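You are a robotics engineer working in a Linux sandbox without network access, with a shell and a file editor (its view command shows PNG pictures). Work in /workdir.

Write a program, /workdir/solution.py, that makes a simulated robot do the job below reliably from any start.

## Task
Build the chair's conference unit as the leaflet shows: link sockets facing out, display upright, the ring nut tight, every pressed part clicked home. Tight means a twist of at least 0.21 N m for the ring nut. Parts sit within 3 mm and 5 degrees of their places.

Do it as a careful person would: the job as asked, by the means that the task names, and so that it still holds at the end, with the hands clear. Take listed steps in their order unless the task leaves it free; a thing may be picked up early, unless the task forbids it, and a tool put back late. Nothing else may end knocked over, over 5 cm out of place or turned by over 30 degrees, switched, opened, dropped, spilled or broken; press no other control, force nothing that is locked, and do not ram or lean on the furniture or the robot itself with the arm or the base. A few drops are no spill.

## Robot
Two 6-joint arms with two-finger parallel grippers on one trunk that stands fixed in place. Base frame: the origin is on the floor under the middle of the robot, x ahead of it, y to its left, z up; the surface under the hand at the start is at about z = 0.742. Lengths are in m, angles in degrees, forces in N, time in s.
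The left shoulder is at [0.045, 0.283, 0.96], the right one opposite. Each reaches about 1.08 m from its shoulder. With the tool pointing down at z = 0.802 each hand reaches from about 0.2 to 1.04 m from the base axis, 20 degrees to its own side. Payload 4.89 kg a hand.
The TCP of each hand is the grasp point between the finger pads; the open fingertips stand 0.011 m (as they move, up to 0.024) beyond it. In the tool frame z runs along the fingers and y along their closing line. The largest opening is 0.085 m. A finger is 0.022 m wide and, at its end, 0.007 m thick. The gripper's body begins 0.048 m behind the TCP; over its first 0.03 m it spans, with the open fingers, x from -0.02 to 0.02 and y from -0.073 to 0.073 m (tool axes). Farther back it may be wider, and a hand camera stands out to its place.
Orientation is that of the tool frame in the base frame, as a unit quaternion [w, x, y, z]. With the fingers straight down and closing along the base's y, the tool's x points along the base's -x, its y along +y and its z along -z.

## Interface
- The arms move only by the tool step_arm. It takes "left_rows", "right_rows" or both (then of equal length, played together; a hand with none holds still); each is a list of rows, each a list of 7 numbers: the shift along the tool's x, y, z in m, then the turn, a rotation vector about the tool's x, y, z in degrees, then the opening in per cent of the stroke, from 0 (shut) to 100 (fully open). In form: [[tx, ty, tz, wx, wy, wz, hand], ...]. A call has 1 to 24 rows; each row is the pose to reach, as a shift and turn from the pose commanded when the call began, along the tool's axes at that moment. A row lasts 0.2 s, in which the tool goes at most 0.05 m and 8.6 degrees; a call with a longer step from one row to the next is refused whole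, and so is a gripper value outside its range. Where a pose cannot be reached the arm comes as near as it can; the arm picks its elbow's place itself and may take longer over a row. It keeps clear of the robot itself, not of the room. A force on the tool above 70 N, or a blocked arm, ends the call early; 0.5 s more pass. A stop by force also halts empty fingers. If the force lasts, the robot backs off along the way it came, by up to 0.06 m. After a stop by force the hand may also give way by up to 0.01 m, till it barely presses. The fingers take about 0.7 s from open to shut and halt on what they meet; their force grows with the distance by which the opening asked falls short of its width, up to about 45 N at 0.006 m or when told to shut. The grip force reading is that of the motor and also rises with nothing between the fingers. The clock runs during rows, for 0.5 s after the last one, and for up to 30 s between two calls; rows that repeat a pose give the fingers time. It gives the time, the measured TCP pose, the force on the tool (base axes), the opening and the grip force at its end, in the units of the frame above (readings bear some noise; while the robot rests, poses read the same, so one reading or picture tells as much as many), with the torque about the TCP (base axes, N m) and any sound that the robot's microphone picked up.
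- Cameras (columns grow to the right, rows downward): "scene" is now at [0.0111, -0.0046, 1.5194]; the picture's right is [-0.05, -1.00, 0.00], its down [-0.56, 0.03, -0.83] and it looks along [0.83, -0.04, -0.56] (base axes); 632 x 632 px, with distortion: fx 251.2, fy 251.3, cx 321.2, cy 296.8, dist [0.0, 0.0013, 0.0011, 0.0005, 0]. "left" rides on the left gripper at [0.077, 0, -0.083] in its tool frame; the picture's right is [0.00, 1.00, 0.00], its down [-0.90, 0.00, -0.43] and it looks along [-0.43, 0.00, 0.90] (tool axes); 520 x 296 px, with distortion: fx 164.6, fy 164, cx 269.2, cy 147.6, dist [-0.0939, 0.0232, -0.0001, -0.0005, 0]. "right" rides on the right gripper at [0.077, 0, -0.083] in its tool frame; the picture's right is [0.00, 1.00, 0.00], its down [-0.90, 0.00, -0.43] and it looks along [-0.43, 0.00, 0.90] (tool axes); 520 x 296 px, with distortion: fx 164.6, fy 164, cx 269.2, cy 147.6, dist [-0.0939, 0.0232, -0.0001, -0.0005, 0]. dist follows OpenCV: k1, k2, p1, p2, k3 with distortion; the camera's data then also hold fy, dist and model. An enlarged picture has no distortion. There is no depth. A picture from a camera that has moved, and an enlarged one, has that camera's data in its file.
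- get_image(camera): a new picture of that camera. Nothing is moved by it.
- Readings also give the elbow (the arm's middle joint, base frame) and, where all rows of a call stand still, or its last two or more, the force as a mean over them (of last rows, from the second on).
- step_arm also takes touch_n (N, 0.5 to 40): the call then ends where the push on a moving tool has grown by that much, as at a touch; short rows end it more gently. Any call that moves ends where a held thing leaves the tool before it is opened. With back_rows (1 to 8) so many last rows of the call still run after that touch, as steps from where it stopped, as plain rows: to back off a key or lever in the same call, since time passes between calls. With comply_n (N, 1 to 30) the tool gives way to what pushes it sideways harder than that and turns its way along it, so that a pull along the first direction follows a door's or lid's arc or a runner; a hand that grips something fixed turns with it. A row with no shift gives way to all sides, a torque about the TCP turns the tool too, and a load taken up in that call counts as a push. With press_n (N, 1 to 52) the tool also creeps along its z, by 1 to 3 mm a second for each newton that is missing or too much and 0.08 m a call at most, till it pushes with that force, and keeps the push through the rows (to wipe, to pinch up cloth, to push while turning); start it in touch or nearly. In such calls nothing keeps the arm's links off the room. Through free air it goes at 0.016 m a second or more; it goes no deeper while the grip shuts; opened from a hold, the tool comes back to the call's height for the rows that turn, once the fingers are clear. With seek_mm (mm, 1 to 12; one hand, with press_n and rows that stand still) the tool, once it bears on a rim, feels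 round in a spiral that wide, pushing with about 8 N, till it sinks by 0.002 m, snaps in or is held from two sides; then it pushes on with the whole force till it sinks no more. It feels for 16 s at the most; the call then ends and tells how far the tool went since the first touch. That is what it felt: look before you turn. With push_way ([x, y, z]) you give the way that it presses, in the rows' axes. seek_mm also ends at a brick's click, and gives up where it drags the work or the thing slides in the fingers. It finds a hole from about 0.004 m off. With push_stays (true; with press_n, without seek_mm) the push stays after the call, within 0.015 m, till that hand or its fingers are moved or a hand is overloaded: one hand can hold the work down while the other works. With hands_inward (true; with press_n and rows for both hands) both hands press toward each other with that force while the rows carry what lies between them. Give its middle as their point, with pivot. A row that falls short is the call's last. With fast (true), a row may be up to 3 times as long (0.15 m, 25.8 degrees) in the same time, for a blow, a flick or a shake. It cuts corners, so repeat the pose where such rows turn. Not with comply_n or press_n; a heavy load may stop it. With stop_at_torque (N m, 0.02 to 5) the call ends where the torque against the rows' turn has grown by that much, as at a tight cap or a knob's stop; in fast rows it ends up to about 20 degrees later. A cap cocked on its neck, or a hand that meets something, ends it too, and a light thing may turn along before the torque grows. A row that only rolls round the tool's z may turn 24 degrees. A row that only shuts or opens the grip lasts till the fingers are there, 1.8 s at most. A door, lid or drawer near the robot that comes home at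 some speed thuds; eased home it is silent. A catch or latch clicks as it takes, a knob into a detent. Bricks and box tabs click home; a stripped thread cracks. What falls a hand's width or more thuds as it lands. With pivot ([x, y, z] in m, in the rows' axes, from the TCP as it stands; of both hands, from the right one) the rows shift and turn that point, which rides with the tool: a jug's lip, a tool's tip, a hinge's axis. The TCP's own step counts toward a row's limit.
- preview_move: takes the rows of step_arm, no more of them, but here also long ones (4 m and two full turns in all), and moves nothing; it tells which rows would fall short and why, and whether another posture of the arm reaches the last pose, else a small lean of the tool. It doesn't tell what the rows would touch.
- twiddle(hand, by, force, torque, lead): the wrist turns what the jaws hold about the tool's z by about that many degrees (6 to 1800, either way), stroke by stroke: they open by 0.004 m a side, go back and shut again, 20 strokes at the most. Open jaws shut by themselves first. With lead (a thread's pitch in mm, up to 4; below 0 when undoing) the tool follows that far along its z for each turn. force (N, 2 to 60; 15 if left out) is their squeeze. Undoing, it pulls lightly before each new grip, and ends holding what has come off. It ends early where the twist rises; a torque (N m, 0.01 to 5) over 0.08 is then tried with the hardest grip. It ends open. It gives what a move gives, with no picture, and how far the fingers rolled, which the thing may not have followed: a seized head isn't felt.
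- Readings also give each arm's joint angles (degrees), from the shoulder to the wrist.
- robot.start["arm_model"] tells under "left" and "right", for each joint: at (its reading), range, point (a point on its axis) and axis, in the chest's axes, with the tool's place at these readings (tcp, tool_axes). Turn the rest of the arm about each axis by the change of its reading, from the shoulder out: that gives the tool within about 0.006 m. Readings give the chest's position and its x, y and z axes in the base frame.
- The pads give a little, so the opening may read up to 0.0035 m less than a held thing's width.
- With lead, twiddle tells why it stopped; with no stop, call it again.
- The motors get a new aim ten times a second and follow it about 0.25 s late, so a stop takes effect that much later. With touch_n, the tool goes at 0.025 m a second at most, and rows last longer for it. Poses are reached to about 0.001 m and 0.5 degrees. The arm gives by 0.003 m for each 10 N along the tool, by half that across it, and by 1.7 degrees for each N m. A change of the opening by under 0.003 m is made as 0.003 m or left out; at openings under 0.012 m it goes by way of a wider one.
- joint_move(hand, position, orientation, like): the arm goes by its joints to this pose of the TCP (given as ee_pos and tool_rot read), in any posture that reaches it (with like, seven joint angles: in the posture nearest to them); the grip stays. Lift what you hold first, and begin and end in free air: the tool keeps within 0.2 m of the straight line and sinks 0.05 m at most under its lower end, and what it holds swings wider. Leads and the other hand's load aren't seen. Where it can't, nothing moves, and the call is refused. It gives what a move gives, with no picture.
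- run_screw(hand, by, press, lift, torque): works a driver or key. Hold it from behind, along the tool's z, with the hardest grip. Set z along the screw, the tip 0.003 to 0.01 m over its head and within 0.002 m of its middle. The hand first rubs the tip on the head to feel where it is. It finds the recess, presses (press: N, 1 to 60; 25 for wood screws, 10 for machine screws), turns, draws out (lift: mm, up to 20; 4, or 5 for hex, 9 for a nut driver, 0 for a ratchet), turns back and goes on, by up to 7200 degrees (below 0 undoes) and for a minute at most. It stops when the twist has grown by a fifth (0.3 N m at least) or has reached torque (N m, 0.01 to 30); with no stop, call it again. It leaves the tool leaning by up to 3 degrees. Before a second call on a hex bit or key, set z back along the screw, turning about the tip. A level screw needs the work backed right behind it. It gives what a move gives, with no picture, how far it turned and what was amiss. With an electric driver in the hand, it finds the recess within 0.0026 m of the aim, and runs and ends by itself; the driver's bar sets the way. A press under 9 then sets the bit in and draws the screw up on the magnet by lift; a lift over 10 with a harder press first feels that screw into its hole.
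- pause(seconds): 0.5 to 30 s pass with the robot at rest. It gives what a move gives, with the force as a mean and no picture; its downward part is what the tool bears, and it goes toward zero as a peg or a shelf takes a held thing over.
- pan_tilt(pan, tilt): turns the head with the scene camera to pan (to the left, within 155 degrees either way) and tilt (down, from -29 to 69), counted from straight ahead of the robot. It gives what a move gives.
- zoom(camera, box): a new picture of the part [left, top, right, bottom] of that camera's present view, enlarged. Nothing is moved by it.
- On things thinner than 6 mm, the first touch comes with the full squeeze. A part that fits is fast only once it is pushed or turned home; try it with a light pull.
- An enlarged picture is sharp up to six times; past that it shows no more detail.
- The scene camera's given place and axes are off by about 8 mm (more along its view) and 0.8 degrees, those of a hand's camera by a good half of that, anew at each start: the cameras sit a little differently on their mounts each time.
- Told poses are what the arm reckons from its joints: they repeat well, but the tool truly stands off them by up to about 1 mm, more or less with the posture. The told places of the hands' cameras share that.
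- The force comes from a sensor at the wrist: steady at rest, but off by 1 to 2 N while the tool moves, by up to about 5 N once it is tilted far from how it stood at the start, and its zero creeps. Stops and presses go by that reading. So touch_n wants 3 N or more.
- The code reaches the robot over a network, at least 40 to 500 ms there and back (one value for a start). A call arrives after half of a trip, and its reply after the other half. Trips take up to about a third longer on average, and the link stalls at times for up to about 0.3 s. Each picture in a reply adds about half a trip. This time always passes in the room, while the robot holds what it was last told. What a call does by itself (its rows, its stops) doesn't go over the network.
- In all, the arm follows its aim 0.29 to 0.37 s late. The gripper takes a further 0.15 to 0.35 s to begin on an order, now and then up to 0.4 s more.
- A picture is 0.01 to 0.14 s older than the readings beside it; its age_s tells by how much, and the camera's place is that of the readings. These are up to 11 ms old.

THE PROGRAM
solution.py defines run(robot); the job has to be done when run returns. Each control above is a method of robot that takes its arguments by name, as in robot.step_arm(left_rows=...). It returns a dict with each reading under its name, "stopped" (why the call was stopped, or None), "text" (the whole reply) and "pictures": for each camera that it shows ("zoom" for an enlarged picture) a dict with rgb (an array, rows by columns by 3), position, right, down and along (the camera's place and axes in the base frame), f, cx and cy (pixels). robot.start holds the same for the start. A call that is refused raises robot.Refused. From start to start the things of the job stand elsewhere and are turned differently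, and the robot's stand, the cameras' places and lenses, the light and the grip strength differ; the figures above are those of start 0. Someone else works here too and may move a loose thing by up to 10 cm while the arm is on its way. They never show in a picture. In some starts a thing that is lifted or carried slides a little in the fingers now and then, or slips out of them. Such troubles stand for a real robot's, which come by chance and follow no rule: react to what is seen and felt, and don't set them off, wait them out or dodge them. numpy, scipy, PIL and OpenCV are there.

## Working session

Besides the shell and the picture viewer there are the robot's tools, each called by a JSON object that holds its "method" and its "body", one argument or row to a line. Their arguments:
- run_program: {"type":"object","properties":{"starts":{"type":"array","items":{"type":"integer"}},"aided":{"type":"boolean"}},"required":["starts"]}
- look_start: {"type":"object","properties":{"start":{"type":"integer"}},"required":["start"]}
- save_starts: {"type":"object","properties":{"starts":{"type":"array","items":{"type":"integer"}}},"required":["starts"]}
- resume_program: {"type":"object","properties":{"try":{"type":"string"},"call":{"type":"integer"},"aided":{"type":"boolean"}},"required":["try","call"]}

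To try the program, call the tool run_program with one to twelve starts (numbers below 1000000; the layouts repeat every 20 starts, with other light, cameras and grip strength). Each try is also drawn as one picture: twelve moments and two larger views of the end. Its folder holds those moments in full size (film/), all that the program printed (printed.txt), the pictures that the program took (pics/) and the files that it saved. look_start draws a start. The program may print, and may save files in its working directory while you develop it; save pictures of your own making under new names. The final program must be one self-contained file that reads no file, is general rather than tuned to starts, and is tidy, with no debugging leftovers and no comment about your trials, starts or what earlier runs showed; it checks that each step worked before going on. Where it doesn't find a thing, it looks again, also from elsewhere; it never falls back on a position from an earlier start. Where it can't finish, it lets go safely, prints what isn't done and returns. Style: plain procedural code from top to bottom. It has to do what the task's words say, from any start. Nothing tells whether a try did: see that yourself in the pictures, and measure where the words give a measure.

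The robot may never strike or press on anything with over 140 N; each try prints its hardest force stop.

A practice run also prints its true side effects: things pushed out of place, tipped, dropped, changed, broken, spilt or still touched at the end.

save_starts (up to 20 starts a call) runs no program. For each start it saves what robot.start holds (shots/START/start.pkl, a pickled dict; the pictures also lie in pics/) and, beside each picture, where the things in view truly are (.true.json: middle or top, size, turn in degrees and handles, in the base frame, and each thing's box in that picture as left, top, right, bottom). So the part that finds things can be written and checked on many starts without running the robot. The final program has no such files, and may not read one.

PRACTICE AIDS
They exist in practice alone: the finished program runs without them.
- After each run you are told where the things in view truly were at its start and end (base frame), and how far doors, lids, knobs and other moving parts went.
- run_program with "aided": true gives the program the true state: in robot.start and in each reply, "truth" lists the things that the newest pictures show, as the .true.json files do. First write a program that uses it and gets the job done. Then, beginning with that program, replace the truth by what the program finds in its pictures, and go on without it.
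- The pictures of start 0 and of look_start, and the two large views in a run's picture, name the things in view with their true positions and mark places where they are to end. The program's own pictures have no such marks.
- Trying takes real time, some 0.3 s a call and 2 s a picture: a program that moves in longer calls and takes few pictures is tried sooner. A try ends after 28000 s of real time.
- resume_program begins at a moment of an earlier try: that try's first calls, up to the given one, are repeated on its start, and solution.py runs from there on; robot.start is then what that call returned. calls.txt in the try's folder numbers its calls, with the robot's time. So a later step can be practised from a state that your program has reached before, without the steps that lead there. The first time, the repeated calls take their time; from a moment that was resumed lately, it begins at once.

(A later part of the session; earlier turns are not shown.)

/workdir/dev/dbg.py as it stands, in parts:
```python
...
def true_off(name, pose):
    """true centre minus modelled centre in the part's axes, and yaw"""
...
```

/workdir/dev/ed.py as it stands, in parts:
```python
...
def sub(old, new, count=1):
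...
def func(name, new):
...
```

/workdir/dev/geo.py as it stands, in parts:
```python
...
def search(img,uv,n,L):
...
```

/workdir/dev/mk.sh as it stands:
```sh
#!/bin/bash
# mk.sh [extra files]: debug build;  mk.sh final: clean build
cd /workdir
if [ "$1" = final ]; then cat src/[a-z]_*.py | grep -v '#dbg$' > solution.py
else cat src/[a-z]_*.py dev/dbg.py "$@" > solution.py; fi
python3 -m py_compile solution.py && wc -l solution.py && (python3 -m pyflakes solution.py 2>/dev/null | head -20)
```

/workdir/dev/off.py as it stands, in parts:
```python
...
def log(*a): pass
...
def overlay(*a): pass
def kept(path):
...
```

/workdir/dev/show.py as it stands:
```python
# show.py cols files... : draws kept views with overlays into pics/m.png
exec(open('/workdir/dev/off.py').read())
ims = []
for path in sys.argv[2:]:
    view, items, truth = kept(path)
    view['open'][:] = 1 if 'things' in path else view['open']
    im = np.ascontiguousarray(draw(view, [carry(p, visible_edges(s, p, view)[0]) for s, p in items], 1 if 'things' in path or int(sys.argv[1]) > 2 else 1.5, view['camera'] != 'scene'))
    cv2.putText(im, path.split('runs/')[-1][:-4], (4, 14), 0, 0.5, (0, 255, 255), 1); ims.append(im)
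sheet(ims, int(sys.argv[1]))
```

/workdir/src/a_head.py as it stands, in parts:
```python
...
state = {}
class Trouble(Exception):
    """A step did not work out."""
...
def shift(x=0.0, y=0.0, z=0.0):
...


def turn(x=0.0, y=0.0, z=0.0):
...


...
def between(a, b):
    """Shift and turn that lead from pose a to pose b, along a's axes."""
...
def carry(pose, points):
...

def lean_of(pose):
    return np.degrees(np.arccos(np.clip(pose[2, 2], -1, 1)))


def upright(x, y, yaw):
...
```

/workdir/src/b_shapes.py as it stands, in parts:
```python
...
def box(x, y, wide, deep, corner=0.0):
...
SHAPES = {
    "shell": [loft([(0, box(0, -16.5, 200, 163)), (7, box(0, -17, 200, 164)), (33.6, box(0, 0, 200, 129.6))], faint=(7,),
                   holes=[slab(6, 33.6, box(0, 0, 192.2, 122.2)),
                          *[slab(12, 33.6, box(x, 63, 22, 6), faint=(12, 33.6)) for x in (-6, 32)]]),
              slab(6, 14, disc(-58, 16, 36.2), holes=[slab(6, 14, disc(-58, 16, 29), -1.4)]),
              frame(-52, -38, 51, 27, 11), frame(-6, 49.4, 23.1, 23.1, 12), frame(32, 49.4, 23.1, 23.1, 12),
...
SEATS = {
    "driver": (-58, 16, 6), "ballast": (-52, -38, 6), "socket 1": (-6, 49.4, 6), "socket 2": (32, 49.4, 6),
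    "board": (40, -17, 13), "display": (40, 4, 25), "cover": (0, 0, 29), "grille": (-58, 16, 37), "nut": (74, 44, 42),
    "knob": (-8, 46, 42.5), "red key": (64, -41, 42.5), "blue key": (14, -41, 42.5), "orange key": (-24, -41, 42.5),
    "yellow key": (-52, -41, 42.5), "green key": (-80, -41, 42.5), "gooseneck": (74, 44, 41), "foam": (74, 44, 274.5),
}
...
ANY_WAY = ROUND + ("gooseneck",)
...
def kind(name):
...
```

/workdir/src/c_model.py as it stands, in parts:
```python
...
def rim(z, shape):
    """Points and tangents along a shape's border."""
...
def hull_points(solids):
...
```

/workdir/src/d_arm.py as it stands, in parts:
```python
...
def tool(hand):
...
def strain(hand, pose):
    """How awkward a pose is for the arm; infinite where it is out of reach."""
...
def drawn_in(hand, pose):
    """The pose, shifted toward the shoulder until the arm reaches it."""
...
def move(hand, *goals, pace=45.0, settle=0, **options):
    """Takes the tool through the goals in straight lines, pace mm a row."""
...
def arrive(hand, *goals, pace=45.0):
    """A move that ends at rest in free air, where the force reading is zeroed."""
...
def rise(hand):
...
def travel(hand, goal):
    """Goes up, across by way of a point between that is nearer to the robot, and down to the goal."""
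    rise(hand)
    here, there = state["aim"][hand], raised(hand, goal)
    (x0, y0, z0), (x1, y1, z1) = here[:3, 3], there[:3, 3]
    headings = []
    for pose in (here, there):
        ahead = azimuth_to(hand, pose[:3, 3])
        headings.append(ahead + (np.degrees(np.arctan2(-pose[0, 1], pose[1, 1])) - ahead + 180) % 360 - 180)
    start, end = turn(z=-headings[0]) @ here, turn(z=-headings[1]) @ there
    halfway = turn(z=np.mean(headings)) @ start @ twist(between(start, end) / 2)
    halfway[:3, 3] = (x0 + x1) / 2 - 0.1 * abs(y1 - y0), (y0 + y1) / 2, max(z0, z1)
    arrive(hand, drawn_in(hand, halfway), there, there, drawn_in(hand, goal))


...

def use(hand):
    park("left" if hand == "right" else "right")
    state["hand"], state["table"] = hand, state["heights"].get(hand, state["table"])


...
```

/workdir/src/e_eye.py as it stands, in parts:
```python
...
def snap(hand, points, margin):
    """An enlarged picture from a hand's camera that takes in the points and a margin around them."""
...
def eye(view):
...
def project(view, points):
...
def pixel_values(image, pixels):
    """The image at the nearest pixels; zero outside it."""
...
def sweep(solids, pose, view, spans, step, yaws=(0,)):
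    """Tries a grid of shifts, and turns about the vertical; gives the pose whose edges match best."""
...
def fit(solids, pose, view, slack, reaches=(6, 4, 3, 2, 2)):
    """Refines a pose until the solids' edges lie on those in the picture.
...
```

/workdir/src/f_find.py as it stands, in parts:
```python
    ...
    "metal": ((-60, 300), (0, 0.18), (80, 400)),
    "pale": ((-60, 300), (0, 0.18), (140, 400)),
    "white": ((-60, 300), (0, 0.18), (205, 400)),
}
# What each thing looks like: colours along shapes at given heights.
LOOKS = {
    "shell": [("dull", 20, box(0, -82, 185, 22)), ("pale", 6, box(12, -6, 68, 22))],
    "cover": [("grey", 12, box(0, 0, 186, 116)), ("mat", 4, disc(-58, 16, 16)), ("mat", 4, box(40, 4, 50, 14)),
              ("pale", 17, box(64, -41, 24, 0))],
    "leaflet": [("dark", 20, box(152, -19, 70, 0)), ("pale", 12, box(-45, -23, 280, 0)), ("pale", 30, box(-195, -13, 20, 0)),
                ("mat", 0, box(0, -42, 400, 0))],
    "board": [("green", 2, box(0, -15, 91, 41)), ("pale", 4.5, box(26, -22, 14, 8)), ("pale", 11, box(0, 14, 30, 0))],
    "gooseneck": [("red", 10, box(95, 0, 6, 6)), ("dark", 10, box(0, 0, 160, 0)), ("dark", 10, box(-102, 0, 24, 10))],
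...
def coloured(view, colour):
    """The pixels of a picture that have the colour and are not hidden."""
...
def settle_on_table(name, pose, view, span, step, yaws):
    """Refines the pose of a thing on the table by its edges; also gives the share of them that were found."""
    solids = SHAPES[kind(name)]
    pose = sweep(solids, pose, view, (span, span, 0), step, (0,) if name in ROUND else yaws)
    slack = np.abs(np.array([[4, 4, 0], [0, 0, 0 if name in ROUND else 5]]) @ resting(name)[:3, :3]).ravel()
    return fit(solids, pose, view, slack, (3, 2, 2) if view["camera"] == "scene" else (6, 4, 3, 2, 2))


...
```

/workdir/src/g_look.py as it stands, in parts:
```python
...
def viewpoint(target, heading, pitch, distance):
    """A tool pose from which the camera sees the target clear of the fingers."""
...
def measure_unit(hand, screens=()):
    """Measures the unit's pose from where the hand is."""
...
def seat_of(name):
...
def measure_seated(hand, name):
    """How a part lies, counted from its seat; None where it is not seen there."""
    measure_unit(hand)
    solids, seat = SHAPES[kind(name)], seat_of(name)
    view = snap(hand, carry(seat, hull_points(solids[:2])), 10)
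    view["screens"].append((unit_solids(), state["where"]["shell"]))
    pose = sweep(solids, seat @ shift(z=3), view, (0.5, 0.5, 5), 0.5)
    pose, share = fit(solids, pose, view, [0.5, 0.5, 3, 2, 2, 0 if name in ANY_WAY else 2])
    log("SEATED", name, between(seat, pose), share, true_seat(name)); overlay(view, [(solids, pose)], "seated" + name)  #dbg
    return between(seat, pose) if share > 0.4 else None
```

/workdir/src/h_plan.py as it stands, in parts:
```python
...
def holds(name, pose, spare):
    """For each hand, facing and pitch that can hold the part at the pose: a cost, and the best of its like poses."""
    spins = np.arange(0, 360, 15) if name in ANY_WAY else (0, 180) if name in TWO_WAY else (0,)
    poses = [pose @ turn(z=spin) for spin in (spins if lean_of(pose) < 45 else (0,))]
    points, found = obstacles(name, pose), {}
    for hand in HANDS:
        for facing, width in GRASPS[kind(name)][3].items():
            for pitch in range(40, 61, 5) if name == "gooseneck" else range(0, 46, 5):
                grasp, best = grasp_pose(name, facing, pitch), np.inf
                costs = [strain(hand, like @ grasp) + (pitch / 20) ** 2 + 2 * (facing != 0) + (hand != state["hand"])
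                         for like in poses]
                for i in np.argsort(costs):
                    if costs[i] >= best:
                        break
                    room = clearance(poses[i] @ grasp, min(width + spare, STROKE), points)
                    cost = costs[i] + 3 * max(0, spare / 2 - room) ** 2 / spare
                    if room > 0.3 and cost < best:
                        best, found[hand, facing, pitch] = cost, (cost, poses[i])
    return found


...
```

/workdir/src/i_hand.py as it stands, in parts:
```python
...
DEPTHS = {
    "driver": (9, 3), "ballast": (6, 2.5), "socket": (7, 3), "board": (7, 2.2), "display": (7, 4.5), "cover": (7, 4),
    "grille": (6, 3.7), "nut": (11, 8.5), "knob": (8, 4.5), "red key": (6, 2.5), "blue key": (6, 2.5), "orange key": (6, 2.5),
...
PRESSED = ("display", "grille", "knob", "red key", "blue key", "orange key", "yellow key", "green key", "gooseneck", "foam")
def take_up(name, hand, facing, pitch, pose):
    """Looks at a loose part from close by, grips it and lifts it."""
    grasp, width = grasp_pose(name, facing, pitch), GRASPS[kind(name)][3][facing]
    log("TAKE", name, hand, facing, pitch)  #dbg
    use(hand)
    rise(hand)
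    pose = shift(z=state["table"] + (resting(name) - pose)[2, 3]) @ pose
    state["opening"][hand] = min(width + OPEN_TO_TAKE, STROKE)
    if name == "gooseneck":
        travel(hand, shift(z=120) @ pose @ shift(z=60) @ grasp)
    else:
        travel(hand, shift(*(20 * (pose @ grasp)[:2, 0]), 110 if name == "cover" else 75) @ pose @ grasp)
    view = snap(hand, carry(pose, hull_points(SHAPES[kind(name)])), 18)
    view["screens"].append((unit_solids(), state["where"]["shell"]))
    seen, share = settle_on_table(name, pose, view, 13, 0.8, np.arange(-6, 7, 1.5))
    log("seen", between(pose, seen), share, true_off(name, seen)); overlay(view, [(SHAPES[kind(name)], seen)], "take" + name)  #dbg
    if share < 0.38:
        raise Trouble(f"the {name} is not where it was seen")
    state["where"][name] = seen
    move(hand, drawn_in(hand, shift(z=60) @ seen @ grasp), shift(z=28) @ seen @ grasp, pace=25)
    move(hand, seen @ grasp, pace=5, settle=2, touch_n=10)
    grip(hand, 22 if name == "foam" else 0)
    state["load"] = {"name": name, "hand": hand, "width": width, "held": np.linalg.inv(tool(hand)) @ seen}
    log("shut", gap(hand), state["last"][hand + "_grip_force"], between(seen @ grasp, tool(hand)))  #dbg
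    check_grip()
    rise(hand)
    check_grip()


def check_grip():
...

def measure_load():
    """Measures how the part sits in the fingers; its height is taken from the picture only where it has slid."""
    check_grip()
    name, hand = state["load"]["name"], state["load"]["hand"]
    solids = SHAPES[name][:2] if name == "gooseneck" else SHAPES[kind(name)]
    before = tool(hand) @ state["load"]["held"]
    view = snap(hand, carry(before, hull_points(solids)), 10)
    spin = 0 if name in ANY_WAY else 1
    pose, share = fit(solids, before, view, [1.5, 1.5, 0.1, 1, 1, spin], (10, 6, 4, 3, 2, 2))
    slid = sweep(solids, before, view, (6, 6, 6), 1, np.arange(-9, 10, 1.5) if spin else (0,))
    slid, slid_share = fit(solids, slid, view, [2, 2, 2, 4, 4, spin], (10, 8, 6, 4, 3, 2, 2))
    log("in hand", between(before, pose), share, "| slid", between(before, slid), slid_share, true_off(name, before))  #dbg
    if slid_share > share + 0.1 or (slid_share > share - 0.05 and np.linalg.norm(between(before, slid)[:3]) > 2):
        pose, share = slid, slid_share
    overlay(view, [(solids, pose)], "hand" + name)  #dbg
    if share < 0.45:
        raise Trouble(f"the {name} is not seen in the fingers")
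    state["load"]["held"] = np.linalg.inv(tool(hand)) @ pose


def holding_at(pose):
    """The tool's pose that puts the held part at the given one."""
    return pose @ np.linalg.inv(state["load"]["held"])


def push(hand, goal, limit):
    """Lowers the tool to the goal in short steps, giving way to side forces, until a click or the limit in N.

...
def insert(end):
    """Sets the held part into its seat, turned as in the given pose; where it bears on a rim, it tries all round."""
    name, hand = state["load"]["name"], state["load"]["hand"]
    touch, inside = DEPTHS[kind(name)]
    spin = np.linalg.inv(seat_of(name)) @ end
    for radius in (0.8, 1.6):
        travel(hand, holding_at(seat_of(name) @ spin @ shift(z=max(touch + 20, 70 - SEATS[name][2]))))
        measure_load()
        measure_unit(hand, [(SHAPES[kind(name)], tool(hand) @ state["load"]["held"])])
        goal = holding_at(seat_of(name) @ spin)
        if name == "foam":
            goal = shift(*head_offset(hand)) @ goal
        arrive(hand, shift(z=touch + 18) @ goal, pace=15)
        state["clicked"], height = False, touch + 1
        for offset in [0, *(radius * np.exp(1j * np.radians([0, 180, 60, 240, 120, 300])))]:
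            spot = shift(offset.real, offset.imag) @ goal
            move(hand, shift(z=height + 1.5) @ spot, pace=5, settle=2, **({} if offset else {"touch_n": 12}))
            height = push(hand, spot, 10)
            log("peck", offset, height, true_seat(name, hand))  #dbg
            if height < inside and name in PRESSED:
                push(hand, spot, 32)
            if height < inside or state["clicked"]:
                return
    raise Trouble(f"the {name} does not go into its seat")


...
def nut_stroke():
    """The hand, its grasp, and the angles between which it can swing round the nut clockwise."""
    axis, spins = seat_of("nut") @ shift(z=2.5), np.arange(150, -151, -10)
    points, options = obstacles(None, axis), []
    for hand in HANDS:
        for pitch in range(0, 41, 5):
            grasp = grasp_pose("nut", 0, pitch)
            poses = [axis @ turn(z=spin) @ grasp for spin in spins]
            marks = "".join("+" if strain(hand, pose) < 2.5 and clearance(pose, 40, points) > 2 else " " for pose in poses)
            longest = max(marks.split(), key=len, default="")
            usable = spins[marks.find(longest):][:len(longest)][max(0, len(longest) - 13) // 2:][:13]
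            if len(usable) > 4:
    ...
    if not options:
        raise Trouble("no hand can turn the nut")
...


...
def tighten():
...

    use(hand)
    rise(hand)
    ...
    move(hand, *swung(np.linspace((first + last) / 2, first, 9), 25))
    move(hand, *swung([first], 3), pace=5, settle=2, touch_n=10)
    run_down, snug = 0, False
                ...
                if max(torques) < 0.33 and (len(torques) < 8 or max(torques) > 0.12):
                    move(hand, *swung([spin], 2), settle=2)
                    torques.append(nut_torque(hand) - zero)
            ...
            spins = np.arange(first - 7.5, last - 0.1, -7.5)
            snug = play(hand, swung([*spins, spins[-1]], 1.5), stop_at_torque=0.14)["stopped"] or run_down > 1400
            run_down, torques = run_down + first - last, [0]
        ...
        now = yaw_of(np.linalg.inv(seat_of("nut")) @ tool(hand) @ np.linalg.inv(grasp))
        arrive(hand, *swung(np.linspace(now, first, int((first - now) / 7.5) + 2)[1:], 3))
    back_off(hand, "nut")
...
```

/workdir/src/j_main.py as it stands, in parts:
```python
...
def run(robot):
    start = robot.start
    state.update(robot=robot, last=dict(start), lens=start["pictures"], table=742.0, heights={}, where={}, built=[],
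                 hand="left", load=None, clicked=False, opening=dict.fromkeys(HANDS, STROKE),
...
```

```bash
cd /workdir && cat runs/016_start45/log.txt | cut -c1-500
```

```text
   1  738.2 TAKE gooseneck right 0 40
   2  742.0 TEXT ['time_s: 742.0', 'right_ee_pos: [0.6328, 0.0551, 0.8852]', 'right_mean force: [1.41, -0.93, 0.84]', 'right_joint angles: [39.8, 71.2, 0.0, 17.8, 49.5, 124.2, -34.1]', 'right_elbow: [0.365, -0.1572, 1.097]', "right joints allow a turn about the tool's z of: [210.0, -140.0]"]
   3  742.0 seen [-4.78  0.    0.62 -0.    2.8   0.02] 0.80 T[-1.3  1.2 -1.4] top 1.3 yaw 0
   4  744.0 TEXT ['time_s: 744.0', 'right_ee_pos: [0.6696, 0.0312, 0.7937]', 'right_joint angles: [36.7, 79.2, 0.0, 15.0, 54.7, 124.3, -34.2]', 'right_elbow: [0.391, -0.1649, 1.0399]', "right joints allow a turn about the tool's z of: [210.0, -140.0]"]
   5  746.3 TEXT ['time_s: 746.3', 'right_ee_pos: [0.6697, 0.0312, 0.7663]', 'right_mean force: [1.27, -0.67, 1.11]', 'right_joint angles: [36.7, 80.4, 0.0, 16.5, 57.4, 124.3, -34.3]', 'right_elbow: [0.392, -0.1641, 1.031]', "right joints allow a turn about the tool's z of: [210.0, -140.0]"]
   6  748.1 TEXT ['time_s: 748.1', 'right_ee_pos: [0.6697, 0.0313, 0.7666]', 'right_mean force: [1.28, -0.54, 1.76]', 'right_joint angles: [36.7, 80.4, 0.0, 16.4, 57.3, 124.3, -34.2]', 'right_elbow: [0.392, -0.1641, 1.031]', "right joints allow a turn about the tool's z of: [210.0, -140.0]"]
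   6  748.1 shut 20.80 41.10 [ 0.72  0.05 -0.33  0.08  0.04  0.11]
   7  749.8 TEXT ['time_s: 749.8', 'right_ee_pos: [0.6622, 0.0259, 0.849]', 'right_joint angles: [36.7, 73.6, 0.0, 18.3, 52.4, 124.3, -34.2]', 'right_elbow: [0.383, -0.171, 1.0803]', "right joints allow a turn about the tool's z of: [210.0, -140.0]"]
   8  754.8 TEXT ['time_s: 754.8', 'right_ee_pos: [0.8499, 0.016, 0.858]', 'right_mean force: [-0.56, 1.61, 0.11]', 'right_joint angles: [21.8, 54.4, 0.0, 71.1, 165.1, 95.5, 6.7]', 'right_elbow: [0.3781, -0.2849, 1.207]', "right joints allow a turn about the tool's z of: [160.0, -180.0]"]
```

```bash
cd /workdir && python3 dev/show.py 2 runs/015_start45/v_0463_takegooseneck.pkl runs/016_start45/v_0003_takegooseneck.pkl runs/015_start0/v_*_takegooseneck.pkl runs/015_start43/v_*_takegooseneck.pkl
```

```text
(no output)
```

View /workdir/pics/m.png

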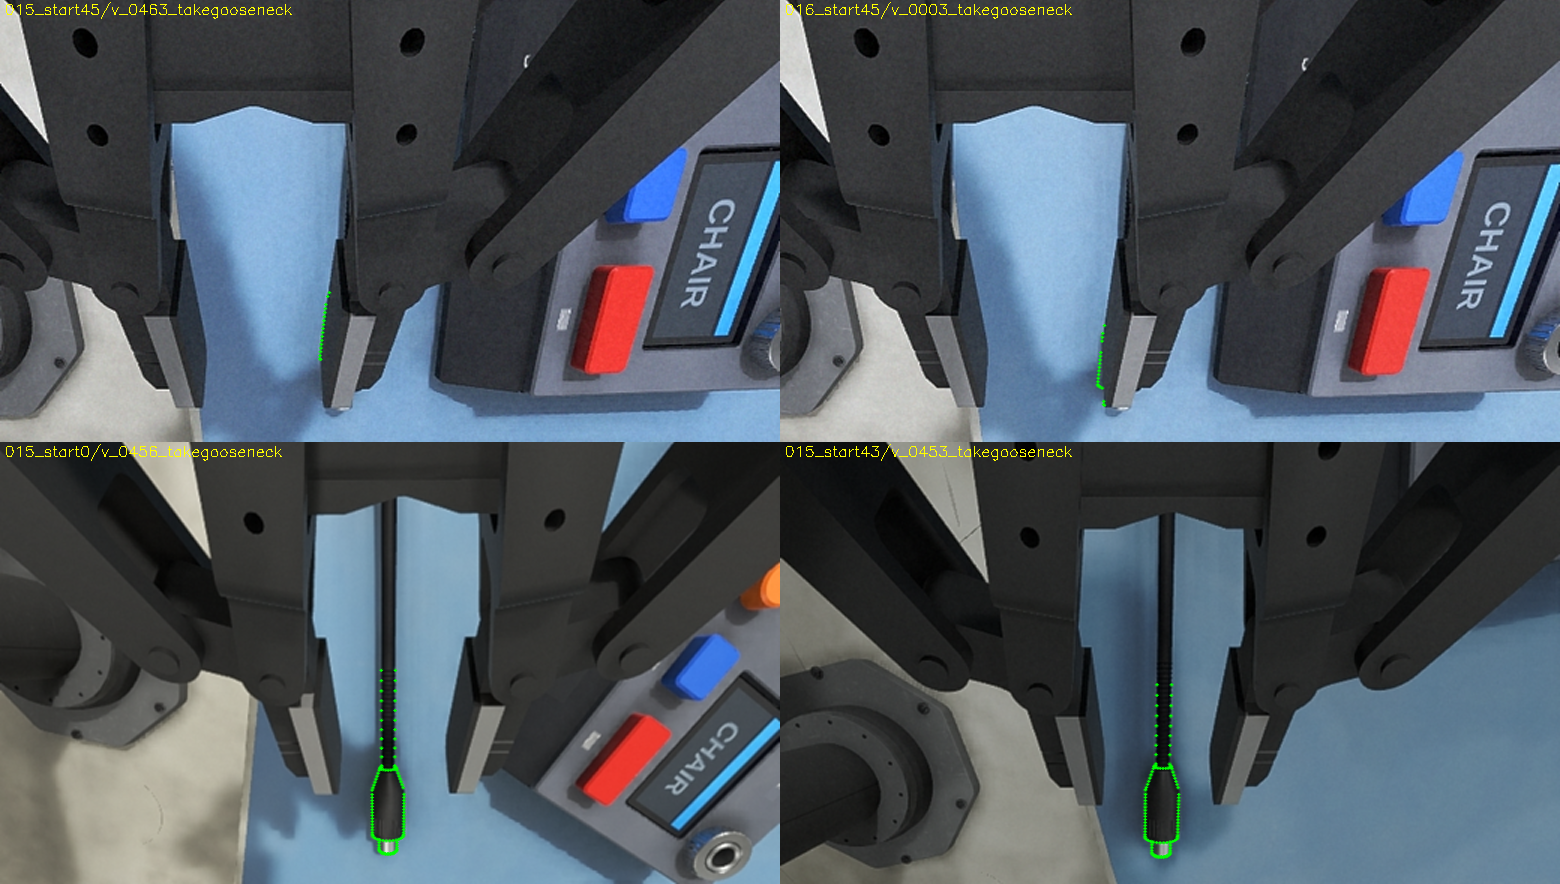

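```bash
cd /workdir && cat > dev/clicks.py <<'EOF'
import sys,re,collections
out=collections.defaultdict(list)
for d in sys.argv[1:]:
    name=None; last=[]
    for l in open(d+'/log.txt'):
        if 'TAKE' in l: name=re.search(r'TAKE (.*) (left|right)',l)[1]; last=[]
        elif '  push' in l:
            v=[[float(x) for x in g.split()] for g in re.findall(r'\[([^\]]*)\]',l)]
            last.append((v[0][2],v[1][2]))
        elif 'heard: snap' in l and last: out[name].append('%.1f/%.0f'%last[-1])
for k,v in out.items(): print(k,' '.join(v))
EOF
python3 dev/clicks.py runs/01[45]*; awk '$1>=205 && $1<=214' runs/015_start0/log.txt | cut -c1-120; grep -A32 "TAKE foam" runs/015_start0/log.txt | grep "push\|peck" | tail -22 | cut -c1-100 | head -12
cat > dev/t16.py <<'EOF'
exec(open('/workdir/dev/off.py').read())
for p in sorted(glob.glob('/workdir/runs/01[45]*/v_00[34]*_things.pkl')):
    view, items, truth = kept(p); view['open'][:] = 1
    t = [t for t in truth if t['name']=='main board'][0]
    pose = state['where'].get('board', upright(*(1000*np.array(t['centre'][:2])), t['yaw']))
    r=[]
    for c,z,s in LOOKS['board']:
        px = project(view, carry(pose, rim(z,s)[:,:3]))
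        r.append((round(pixel_values(coloured(view,c),px).mean(),2), np.median(pixel_values(view['hsv'],px),axis=0)))
    print(p[14:26], *r)
EOF
python3 dev/t16.py | sed 's/array//g; s/, dtype=float32//g; s/np.float64//g; s/  */ /g'
```

```text
display 2.5/22 1.9/27 3.3/22 3.0/16 2.9/24 2.9/22 2.3/25 2.9/22
grille 1.5/17 1.2/23 1.6/31 1.2/25 -0.1/32
knob 0.9/4 5.9/5 0.4/3 0.8/0 0.7/8
red key 2.2/3 2.9/4 0.6/7 3.0/4 1.3/6
blue key 3.1/5 0.9/6 3.0/5 2.9/5 2.3/4
orange key 3.2/6 3.0/6 3.2/5 3.0/5 2.7/4
yellow key 3.2/6 2.5/5 3.2/5 3.2/4 2.8/5
green key 2.7/5 3.0/4 3.4/4 2.9/5 2.9/4
gooseneck 1.2/25 0.6/24 0.4/12 -0.2/17
foam 5.8/4 -1.1/6 4.7/5
 205  311.6   push [ 0.74 -0.26  4.88] [ 2.8 -2.9  4.5] [-0.9  0.4 -2.5]
 206  312.8   push [ 0.84 -0.26  4.68] [-2.5  0.2 10.9] [-0.3  -0.33 -5.7 ]
 206  312.8 peck -0.8+1.4j 4.68 
 207  314.4   push [0.44 1.11 4.88] [-1.2  2.5 -0.7] [-0.44 -1.11  1.3 ]
 208  315.5   push [0.44 0.91 4.88] [-1.6  1.6  5.2] [-0.74 -0.29 -2.7 ]
 209  316.6   push [0.34 1.01 4.78] [ 0.  -0.2  8.7] [-1.04  0.01 -5.72]
 210  317.7   push [0.44 0.81 4.48] [-1.2  2.  12.1] [-1.14  0.16 -7.14]
 210  317.7 peck 0.8-1.4j 4.48 
 210  317.7   push [0.44 0.81 4.48] [-1.2  2.  12.1] [-1.14  0.16 -7.14]
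 211  318.8   push [-0.26  0.61  3.58] [-4.2  1.1 16.5] [ -0.74   0.86 -10.24]
 212  319.9   push [-0.46  0.61  3.28] [-3.9  1.4 21.7] [ -1.59   1.14 -13.94]
 213  321.0 ! heard: snap None
 213  321.0   push [-0.56  0.81 -0.42] [ 0.3 -1.1 22.7] [ -2.46   1.29 -14.24]
 495  789.9   push [ 0.41 -0.05 24.83] [ 0.7 -0.3  7.6] [-0.2  -0.06 -5.33]
 496  791.0   push [ 0.51 -0.05 17.23] [ 1.5 -0.1  0. ] [-0.13 -0.13  0.11]
 497  792.1   push [ 0.51 -0.15 15.63] [ 3.1 -0.5  2.8] [-0.28 -0.02 -2.29]
 498  793.2   push [ 0.71 -0.15 15.43] [ 1.4 -0.8  8.5] [ 0.29 -0.14 -6.09]
 499  794.3   push [ 1.01  0.05 14.93] [ 1.1 -0.8 10. ] [ 0.34 -0.54 -7.39]
 500  795.5   push [ 1.21 -0.25 14.43] [ 1.6  1.3 10.9] [ 0.42 -0.44 -8.09]
 500  795.5 peck 0 14.43 
 501  797.0   push [ 0.41 -0.05 15.83] [ 0.6 -0.4 -0.9] [-0.41  0.05  0.1 ]
 502  798.1   push [ 0.01  0.05 14.33] [2.4 0.2 3.5] [-0.13 -0.04 -2.4 ]
 503  799.2   push [ 0.21  0.05 14.13] [ 0.5 -0.3  8.6] [ 0.27  0.01 -6.  ]
 504  800.3   push [ 0.41  0.15 13.53] [ 0.5 -0.3 10.2] [ 0.2  -0.16 -7.16]
 504  800.3 peck 0.8+0.0j 13.53 
014_start52/ ((1.0), ([133.51, 0.52, 137.28])) ((1.0), ([ 10.68, 0.06, 229.04])) ((1.0), ([ 31.17, 0.15, 261.61]))
015_start0/v ((1.0), ([131.27, 0.47, 141.4 ])) ((1.0), ([ 12.95, 0.05, 245.35])) ((1.0), ([ 34.33, 0.13, 258.99]))
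015_start41/ ((1.0), ([133.01, 0.53, 145.24])) ((1.0), ([ 17.59, 0.06, 230.2 ])) ((1.0), ([ 36.65, 0.13, 276.03]))
015_start43/ ((1.0), ([135.72, 0.53, 128.93])) ((1.0), ([246.5 , 0.01, 183.97])) ((1.0), ([ 45.98, 0.08, 215.05]))
015_start44/ ((1.0), ([133.38, 0.5 , 131.56])) ((1.0), ([ 17.1 , 0.09, 235.26])) ((0.2), ([ 32.46, 0.19, 285.06]))
015_start45/ ((1.0), ([133.15, 0.51, 132.72])) ((1.0), ([ 12.38, 0.08, 223.14])) ((0.93), ([ 32.19, 0.17, 265.86]))
015_start47/ ((1.0), ([132.59, 0.52, 136.76])) ((1.0), ([ 20.21, 0.06, 219.28])) ((1.0), ([ 40.9 , 0.12, 254.88]))
015_start50/ ((0.98), ([132.99, 0.49, 129.5 ])) ((1.0), ([ 11.34, 0.08, 225.72])) ((0.2), ([ 28.96, 0.19, 270.31]))
015_start52/ ((1.0), ([134.47, 0.51, 129.77])) ((1.0), ([ 13.85, 0.07, 224.2 ])) ((0.93), ([ 31.33, 0.17, 260.36]))
```

```bash
cd /workdir && cat > /tmp/e.py <<'EOF'
exec(open('/workdir/dev/ed.py').read())
sub('''    "pale": ((-60, 300), (0, 0.18), (140, 400)),
''','''    "pale": ((-60, 300), (0, 0.18), (140, 400)),
    "cream": ((-60, 300), (0, 0.28), (140, 400)),
''')
sub('("pale", 11, box(0, 14, 30, 0))','("cream", 11, box(0, 14, 30, 0))')
sub('''def lean_of(pose):''','''def heading_of(pose):
    """The way that a tool faces, whatever its pitch."""
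    return np.degrees(np.arctan2(-pose[0, 1], pose[1, 1]))


def lean_of(pose):''')
sub('(np.degrees(np.arctan2(-pose[0, 1], pose[1, 1])) - ahead + 180)','(heading_of(pose) - ahead + 180)')
sub('''                costs = [strain(hand, like @ grasp) + (pitch / 20) ** 2 + 2 * (facing != 0) + (hand != state["hand"])
                         for like in poses]
''','''                price = ((pitch / 20) ** 2 + 2 * (facing != 0) + (hand != state["hand"])
                         + 2 * state["tried"].count((name, hand, facing, pitch)))
                costs = [price + strain(hand, shift(z=32) @ like @ grasp) for like in poses]
''')
sub('where={}, built=[],','where={}, built=[], tried=[],')
sub('"display": (7, 4.5)','"display": (7, 4)')
sub('''        travel(hand, shift(z=120) @ pose @ shift(z=60) @ grasp)
''','''        travel(hand, viewpoint(carry(pose, [0, 0, 40]), heading_of(pose @ grasp), -15, 190))
''')
sub('''    use(hand)
    rise(hand)
    pose = shift(z=state["table"]''','''    state["tried"].append((name, hand, facing, pitch))
    use(hand)
    rise(hand)
    pose = shift(z=state["table"]''')
sub('''    move(hand, drawn_in(hand, shift(z=60) @ seen @ grasp), shift(z=28) @ seen @ grasp, pace=25)
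    move(hand, seen @ grasp, pace=5, settle=2, touch_n=10)
''','''    arrive(hand, drawn_in(hand, shift(z=60) @ seen @ grasp), shift(z=28) @ seen @ grasp, pace=25)
    move(hand, seen @ grasp, pace=5, settle=2, touch_n=10)
    if np.abs(between(seen @ grasp, tool(hand))).max() > 2.5:
        state["aim"][hand] = tool(hand)
        raise Trouble(f"the {hand} arm fell short")
''')
func('measure_load','''
def measure_load():
    """Measures how the part sits in the fingers. A picture tells distance poorly, so that counts only where the part has slid."""
    check_grip()
    name, hand = state["load"]["name"], state["load"]["hand"]
    solids = SHAPES[name][:2] if name == "gooseneck" else SHAPES[kind(name)]
    before = tool(hand) @ state["load"]["held"]
    view = snap(hand, carry(before, hull_points(solids)), 12)
    slack = [2, 2, 2, 1.5, 1.5, 0 if name in ANY_WAY else 1]
    pose, share = fit(solids, before, view, slack, (10, 6, 4, 3, 2, 2))
    log("in hand", between(before, pose), share, true_off(name, before))  #dbg
    for swing in (0, -8, 8) if share < 0.75 else ():
        swung = tool(hand) @ turn(y=swing) @ state["load"]["held"]
        other = fit(solids, sweep(solids, swung, view, (9, 9, 9), 1), view, np.multiply(slack, 2), (10, 8, 6, 4, 3, 2, 2))
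        log("  other", swing, between(before, other[0]), other[1])  #dbg
        pose, share = other if other[1] > share + 0.08 else (pose, share)
    overlay(view, [(solids, pose)], "hand" + name)  #dbg
    if share < 0.45:
        raise Trouble(f"the {name} is not seen in the fingers")
    middle = hull_points(solids).mean(axis=0)
    slide, ray = carry(pose, middle) - carry(before, middle), carry(pose, middle) - eye(view)[:3, 3]
    farther = (slide @ ray) / (ray @ ray) * ray
    if np.linalg.norm(slide - farther) < 2.5:
        pose = shift(*-farther) @ pose
    log("held", between(before, pose))  #dbg
    state["load"]["held"] = np.linalg.inv(tool(hand)) @ pose
''')
sub('''    spin = np.linalg.inv(seat_of(name)) @ end
''','''    spin = np.linalg.inv(seat_of(name)) @ end
    off_wall = -2 * (kind(name) == "socket")
''')
sub('seat_of(name) @ spin @ shift(z=max(touch + 20, 70 - SEATS[name][2]))','seat_of(name) @ shift(0, off_wall, max(touch + 20, 70 - SEATS[name][2])) @ spin')
sub('''        arrive(hand, shift(z=touch + 18) @ goal, pace=15)
''','''        arrive(hand, drawn_in(hand, shift(*(off_wall * end[:2, 1]), touch + 16) @ goal), pace=15)
''')
sub('''            if height < inside and name in PRESSED:
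                push(hand, spot, 32)
''','''            if height < inside + 2 and name in PRESSED:
                height = push(hand, spot, 32)
''')
sub('''    measure_unit(hand)
    solids, seat = SHAPES[kind(name)], seat_of(name)
''','''    solids = SHAPES[kind(name)]
    measure_unit(hand, [(solids, seat_of(name))])
    seat = seat_of(name)
''')
sub('axis, spins = seat_of("nut") @ shift(z=2.5)','axis, spins = seat_of("nut") @ shift(z=0.5)')
sub('move(hand, *swung([first], 3), pace=5','move(hand, *swung([first], 0), pace=5')
sub('swung([spin], 2)','swung([spin], 0)')
sub('swung([*spins, spins[-1]], 1.5)','swung([*spins, spins[-1]], 0)')
sub('+ 2)[1:], 3))','+ 2)[1:], 0))')
EOF
python3 /tmp/e.py && dev/mk.sh && cat dev/t15.py dev/ds.py
```

```text
1424 solution.py
exec(open('/workdir/dev/ds.py').read())
import time, os
if not os.path.exists('/workdir/dev/where.pkl'):
    W={}
    for s in range(20,40):
        V,T=views(s); W[s]=find_all(V[0],['shell','leaflet']+list(SEATS))
    pickle.dump(W,open('/workdir/dev/where.pkl','wb'))
W=pickle.load(open('/workdir/dev/where.pkl','rb'))
print('  ',*['%-9s'%n[:9] for n in SEATS])
def fmt(w,n): return '%s%d%s'%(w[0][0],w[2],'f' if w[1] else '')+('%+d'%between(seat_of(n),w[4])[5].round() if n in ANY_WAY and w[4][2,3]>745 else '')
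PL={}
for s in map(int,sys.argv[1:]):
    V,T=views(s); state.update(where=dict(W[s]),built=[],hand='right',overview=V[0]); out=[]; t0=time.time()
    for n in SEATS:
        try:
            w=best_way(holds(n,state['where'][n],OPEN_TO_TAKE),holds_at_seat(n)); o=''
            if w is None:
                w=way_by_table(n); o=fmt(w,n)+'>'; state['where'][n]=w[4]
                w=best_way(holds(n,state['where'][n],OPEN_TO_TAKE),holds_at_seat(n))
            out.append(o+fmt(w,n)); state['hand']=w[0]; PL[s,n]=w
        except Trouble: out.append('XX%d/%d'%(len(holds(n,state['where'][n],OPEN_TO_TAKE)),len(holds_at_seat(n))))
        del state['where'][n]; state['built'].append(n)
    print(s,*['%-9s'%o for o in out],'%.0fs'%(time.time()-t0),flush=True)
pickle.dump(PL,open('/workdir/dev/plans%s.pkl'%sys.argv[1],'wb'))
exec(open('/workdir/dev/off.py').read())
def data(s):
    return pickle.load(open(glob.glob('/workdir/runs/01[23]_start%d/data.pkl' % s)[0], 'rb'))
TN = {"unit shell": "shell", "steel ballast": "ballast", "main board": "board", "link socket block": "socket", "loudspeaker driver": "driver",
      "top cover": "cover", "display module": "display", "ring nut": "nut", "speaker grille": "grille", "green vote key": "green key",
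      "yellow vote key": "yellow key", "orange vote key": "orange key", "blue priority key": "blue key", "red talk key": "red key", "volume knob": "knob",
      "short gooseneck": "gooseneck", "foam windshield": "foam"}
def truth(D):
    out = []
    for t in D['truth'].values():
        n = TN.get(t['name'])
        if not n: continue
        p = shift(1000 * t["centre"][0], 1000 * t["centre"][1], 742) @ turn(z=t["yaw"])
        if n == "shell": p = p @ shift(y=16.7)
        if n == "socket": p = p @ shift(y=-2.5)
        if n == 'gooseneck': p = p @ shift(z=9.2) @ turn(y=90.4) @ shift(z=-131) @ turn(z=-90)
        if not any(m == n and np.linalg.norm((q - p)[:3, 3]) < 5 for m, q in out): out.append((n, p))
    return out
def stitched(pics):
    f = pics[0]['f']; c = np.max([[p['cx'] / p['f'], p['cy'] / p['f']] for p in pics], axis=0) * f
    size = np.max([(632 - np.array([p['cx'], p['cy']])) / p['f'] for p in pics], axis=0) * f + c
    rgb = np.zeros((int(size[1]), int(size[0]), 3), np.uint8)
    for p in pics:
        k = f / p['f']
        cv2.warpAffine(p['rgb'], np.array([[k, 0, c[0] - k * p['cx']], [0, k, c[1] - k * p['cy']]]), rgb.shape[1::-1], rgb, cv2.INTER_CUBIC, cv2.BORDER_TRANSPARENT)
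    return dict(pics[0], rgb=rgb, cx=c[0], cy=c[1])
def views(s):
    D = data(s)
    state.update(table=742.0, mount={c: np.eye(4) for c in ('left', 'right', 'scene')}, lens=D['lens'], shoulder=D['shoulder'])
    V = [mkview(stitched([p for t, c, p in D['pics'][:4]]), 'scene')] + [mkview(p, c) for t, c, p in D['pics'][4:]]
    for v in V[1:]:
        for solid in gripper_solids(85):
            if solid["shapes"][0, 0] == 0: hide(v, carry(v["tool"], hull_points([solid])))
    import os
    if os.path.exists('/workdir/dev/mounts.pkl'): state['mount'] = pickle.load(open('/workdir/dev/mounts.pkl', 'rb'))[s]
    return V, truth(D)
```

```bash
cd /workdir && export OMP_NUM_THREADS=1 OPENBLAS_NUM_THREADS=1 && sed -i "s/built=\[\],hand='right'/built=[],tried=[],hand='right'/" dev/t15.py && (python3 dev/t15.py $(seq 20 29) > /tmp/a.txt & python3 dev/t15.py $(seq 30 39) > /tmp/b.txt; wait; cat /tmp/a.txt /tmp/b.txt | sed 's/[+-][0-9]\+//g; s/  */ /g')
```

```text
 driver ballast socket 1 socket 2 board display cover grille nut knob red key blue key orange ke yellow ke green key gooseneck foam 
20 r20 r20 r20 r20 l5 l5 l10 l25 r5 r15 r0 r5 r10 r15 r20 r40 r20 2s
21 r25 r25 r30 r25 l10 l10 l25 l25 r15 r25 r5 r15 r20 r20 l5 r40 r30 2s
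22 r30 r30 r35 l20 l0 l0 l0 l0 l5 l25 l5 r15 l0 l0 l0 l40 l20 2s
23 r30 r25 r20 r25 l10 l10 l25 r20 r15 r25 r0 r10 r15 r15 l5 l40 r25 2s
24 r30 r20 r35 r30 l5 l5 l10 l15 l15 r35 r15 r20 l0 l10 l0 l40 l25 2s
25 r20 r20 r30 r20 l0 l0 l0 l20 l10 r20 r0 r5 r10 r15 r15 r40 r25 2s
26 r25 r25 r20 r25 l5 l5 l10 l25 r10 r20 r0 r10 r15 r20 l0 l40 r20 2s
27 l25 l10 l20 l20 l0 l0 l0 l0 l0 l0 l0 l0 l0 l0 l0 l40 l20 2s
28 r25 r20 r30 r25 l15 l15 l5 l20 l25 l35 l15 r15 r15 l0 l5 l40 l35 2s
29 r25 r25 r30 r25 l15 l15 l15 l25 r15 r25 r5 r15 r20 l10 l25 l40 r25 2s
 driver ballast socket 1 socket 2 board display cover grille nut knob red key blue key orange ke yellow ke green key gooseneck foam 
30 r15 r20 r15 r20 l15 l15 l25 r15 r5 r15 r0 r0 r5 r10 r10 r40 r20 2s
31 r25 r25 r0>l10 r25 l5 l5 l15 l25 l15 l10 r10 r15 r15 r20 l5 l40 r30 2s
32 r5>l15 l40 r10>l20 r25>l20 l10 l10 l15 l25 l25 l25 r20 r25 l10 l5 l15 r40 r35 3s
33 r25 r20 r25 r30 l15 l15 l15 l30 l25 r25 r5 r10 r15 r20 r20 r40 r30 2s
34 r20 r15 r20 r20 r10 l20 l25 r20 r10 r20 r0 r5 r10 r15 r15 r40 r25 2s
35 r40 r35 l10 l30 l5 l5 l5 l20 l15 l10 l0 l5 l0 l15 l10 r40 r35 2s
36 r25 r5>l10 r20 r25 l15 l15 l25 r25 r0 r15 r0 r10 r15 r20 r25 r40 r15 2s
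37 l25 l0 l25 l20 l0 l0 l0 l0 l0 l10 l0 l0 l0 l0 l0 l40 l15 2s
38 l30 l20 l20 r30>l20 l0 l0 l0 l5 l10 l15 l5 l0 l0 l0 l0 l40 l25 2s
39 r25 r15 r25 r25 r20 l20 l15 r25 r20 r25 r5 r10 r15 r15 r20 r40 r30 2s
```

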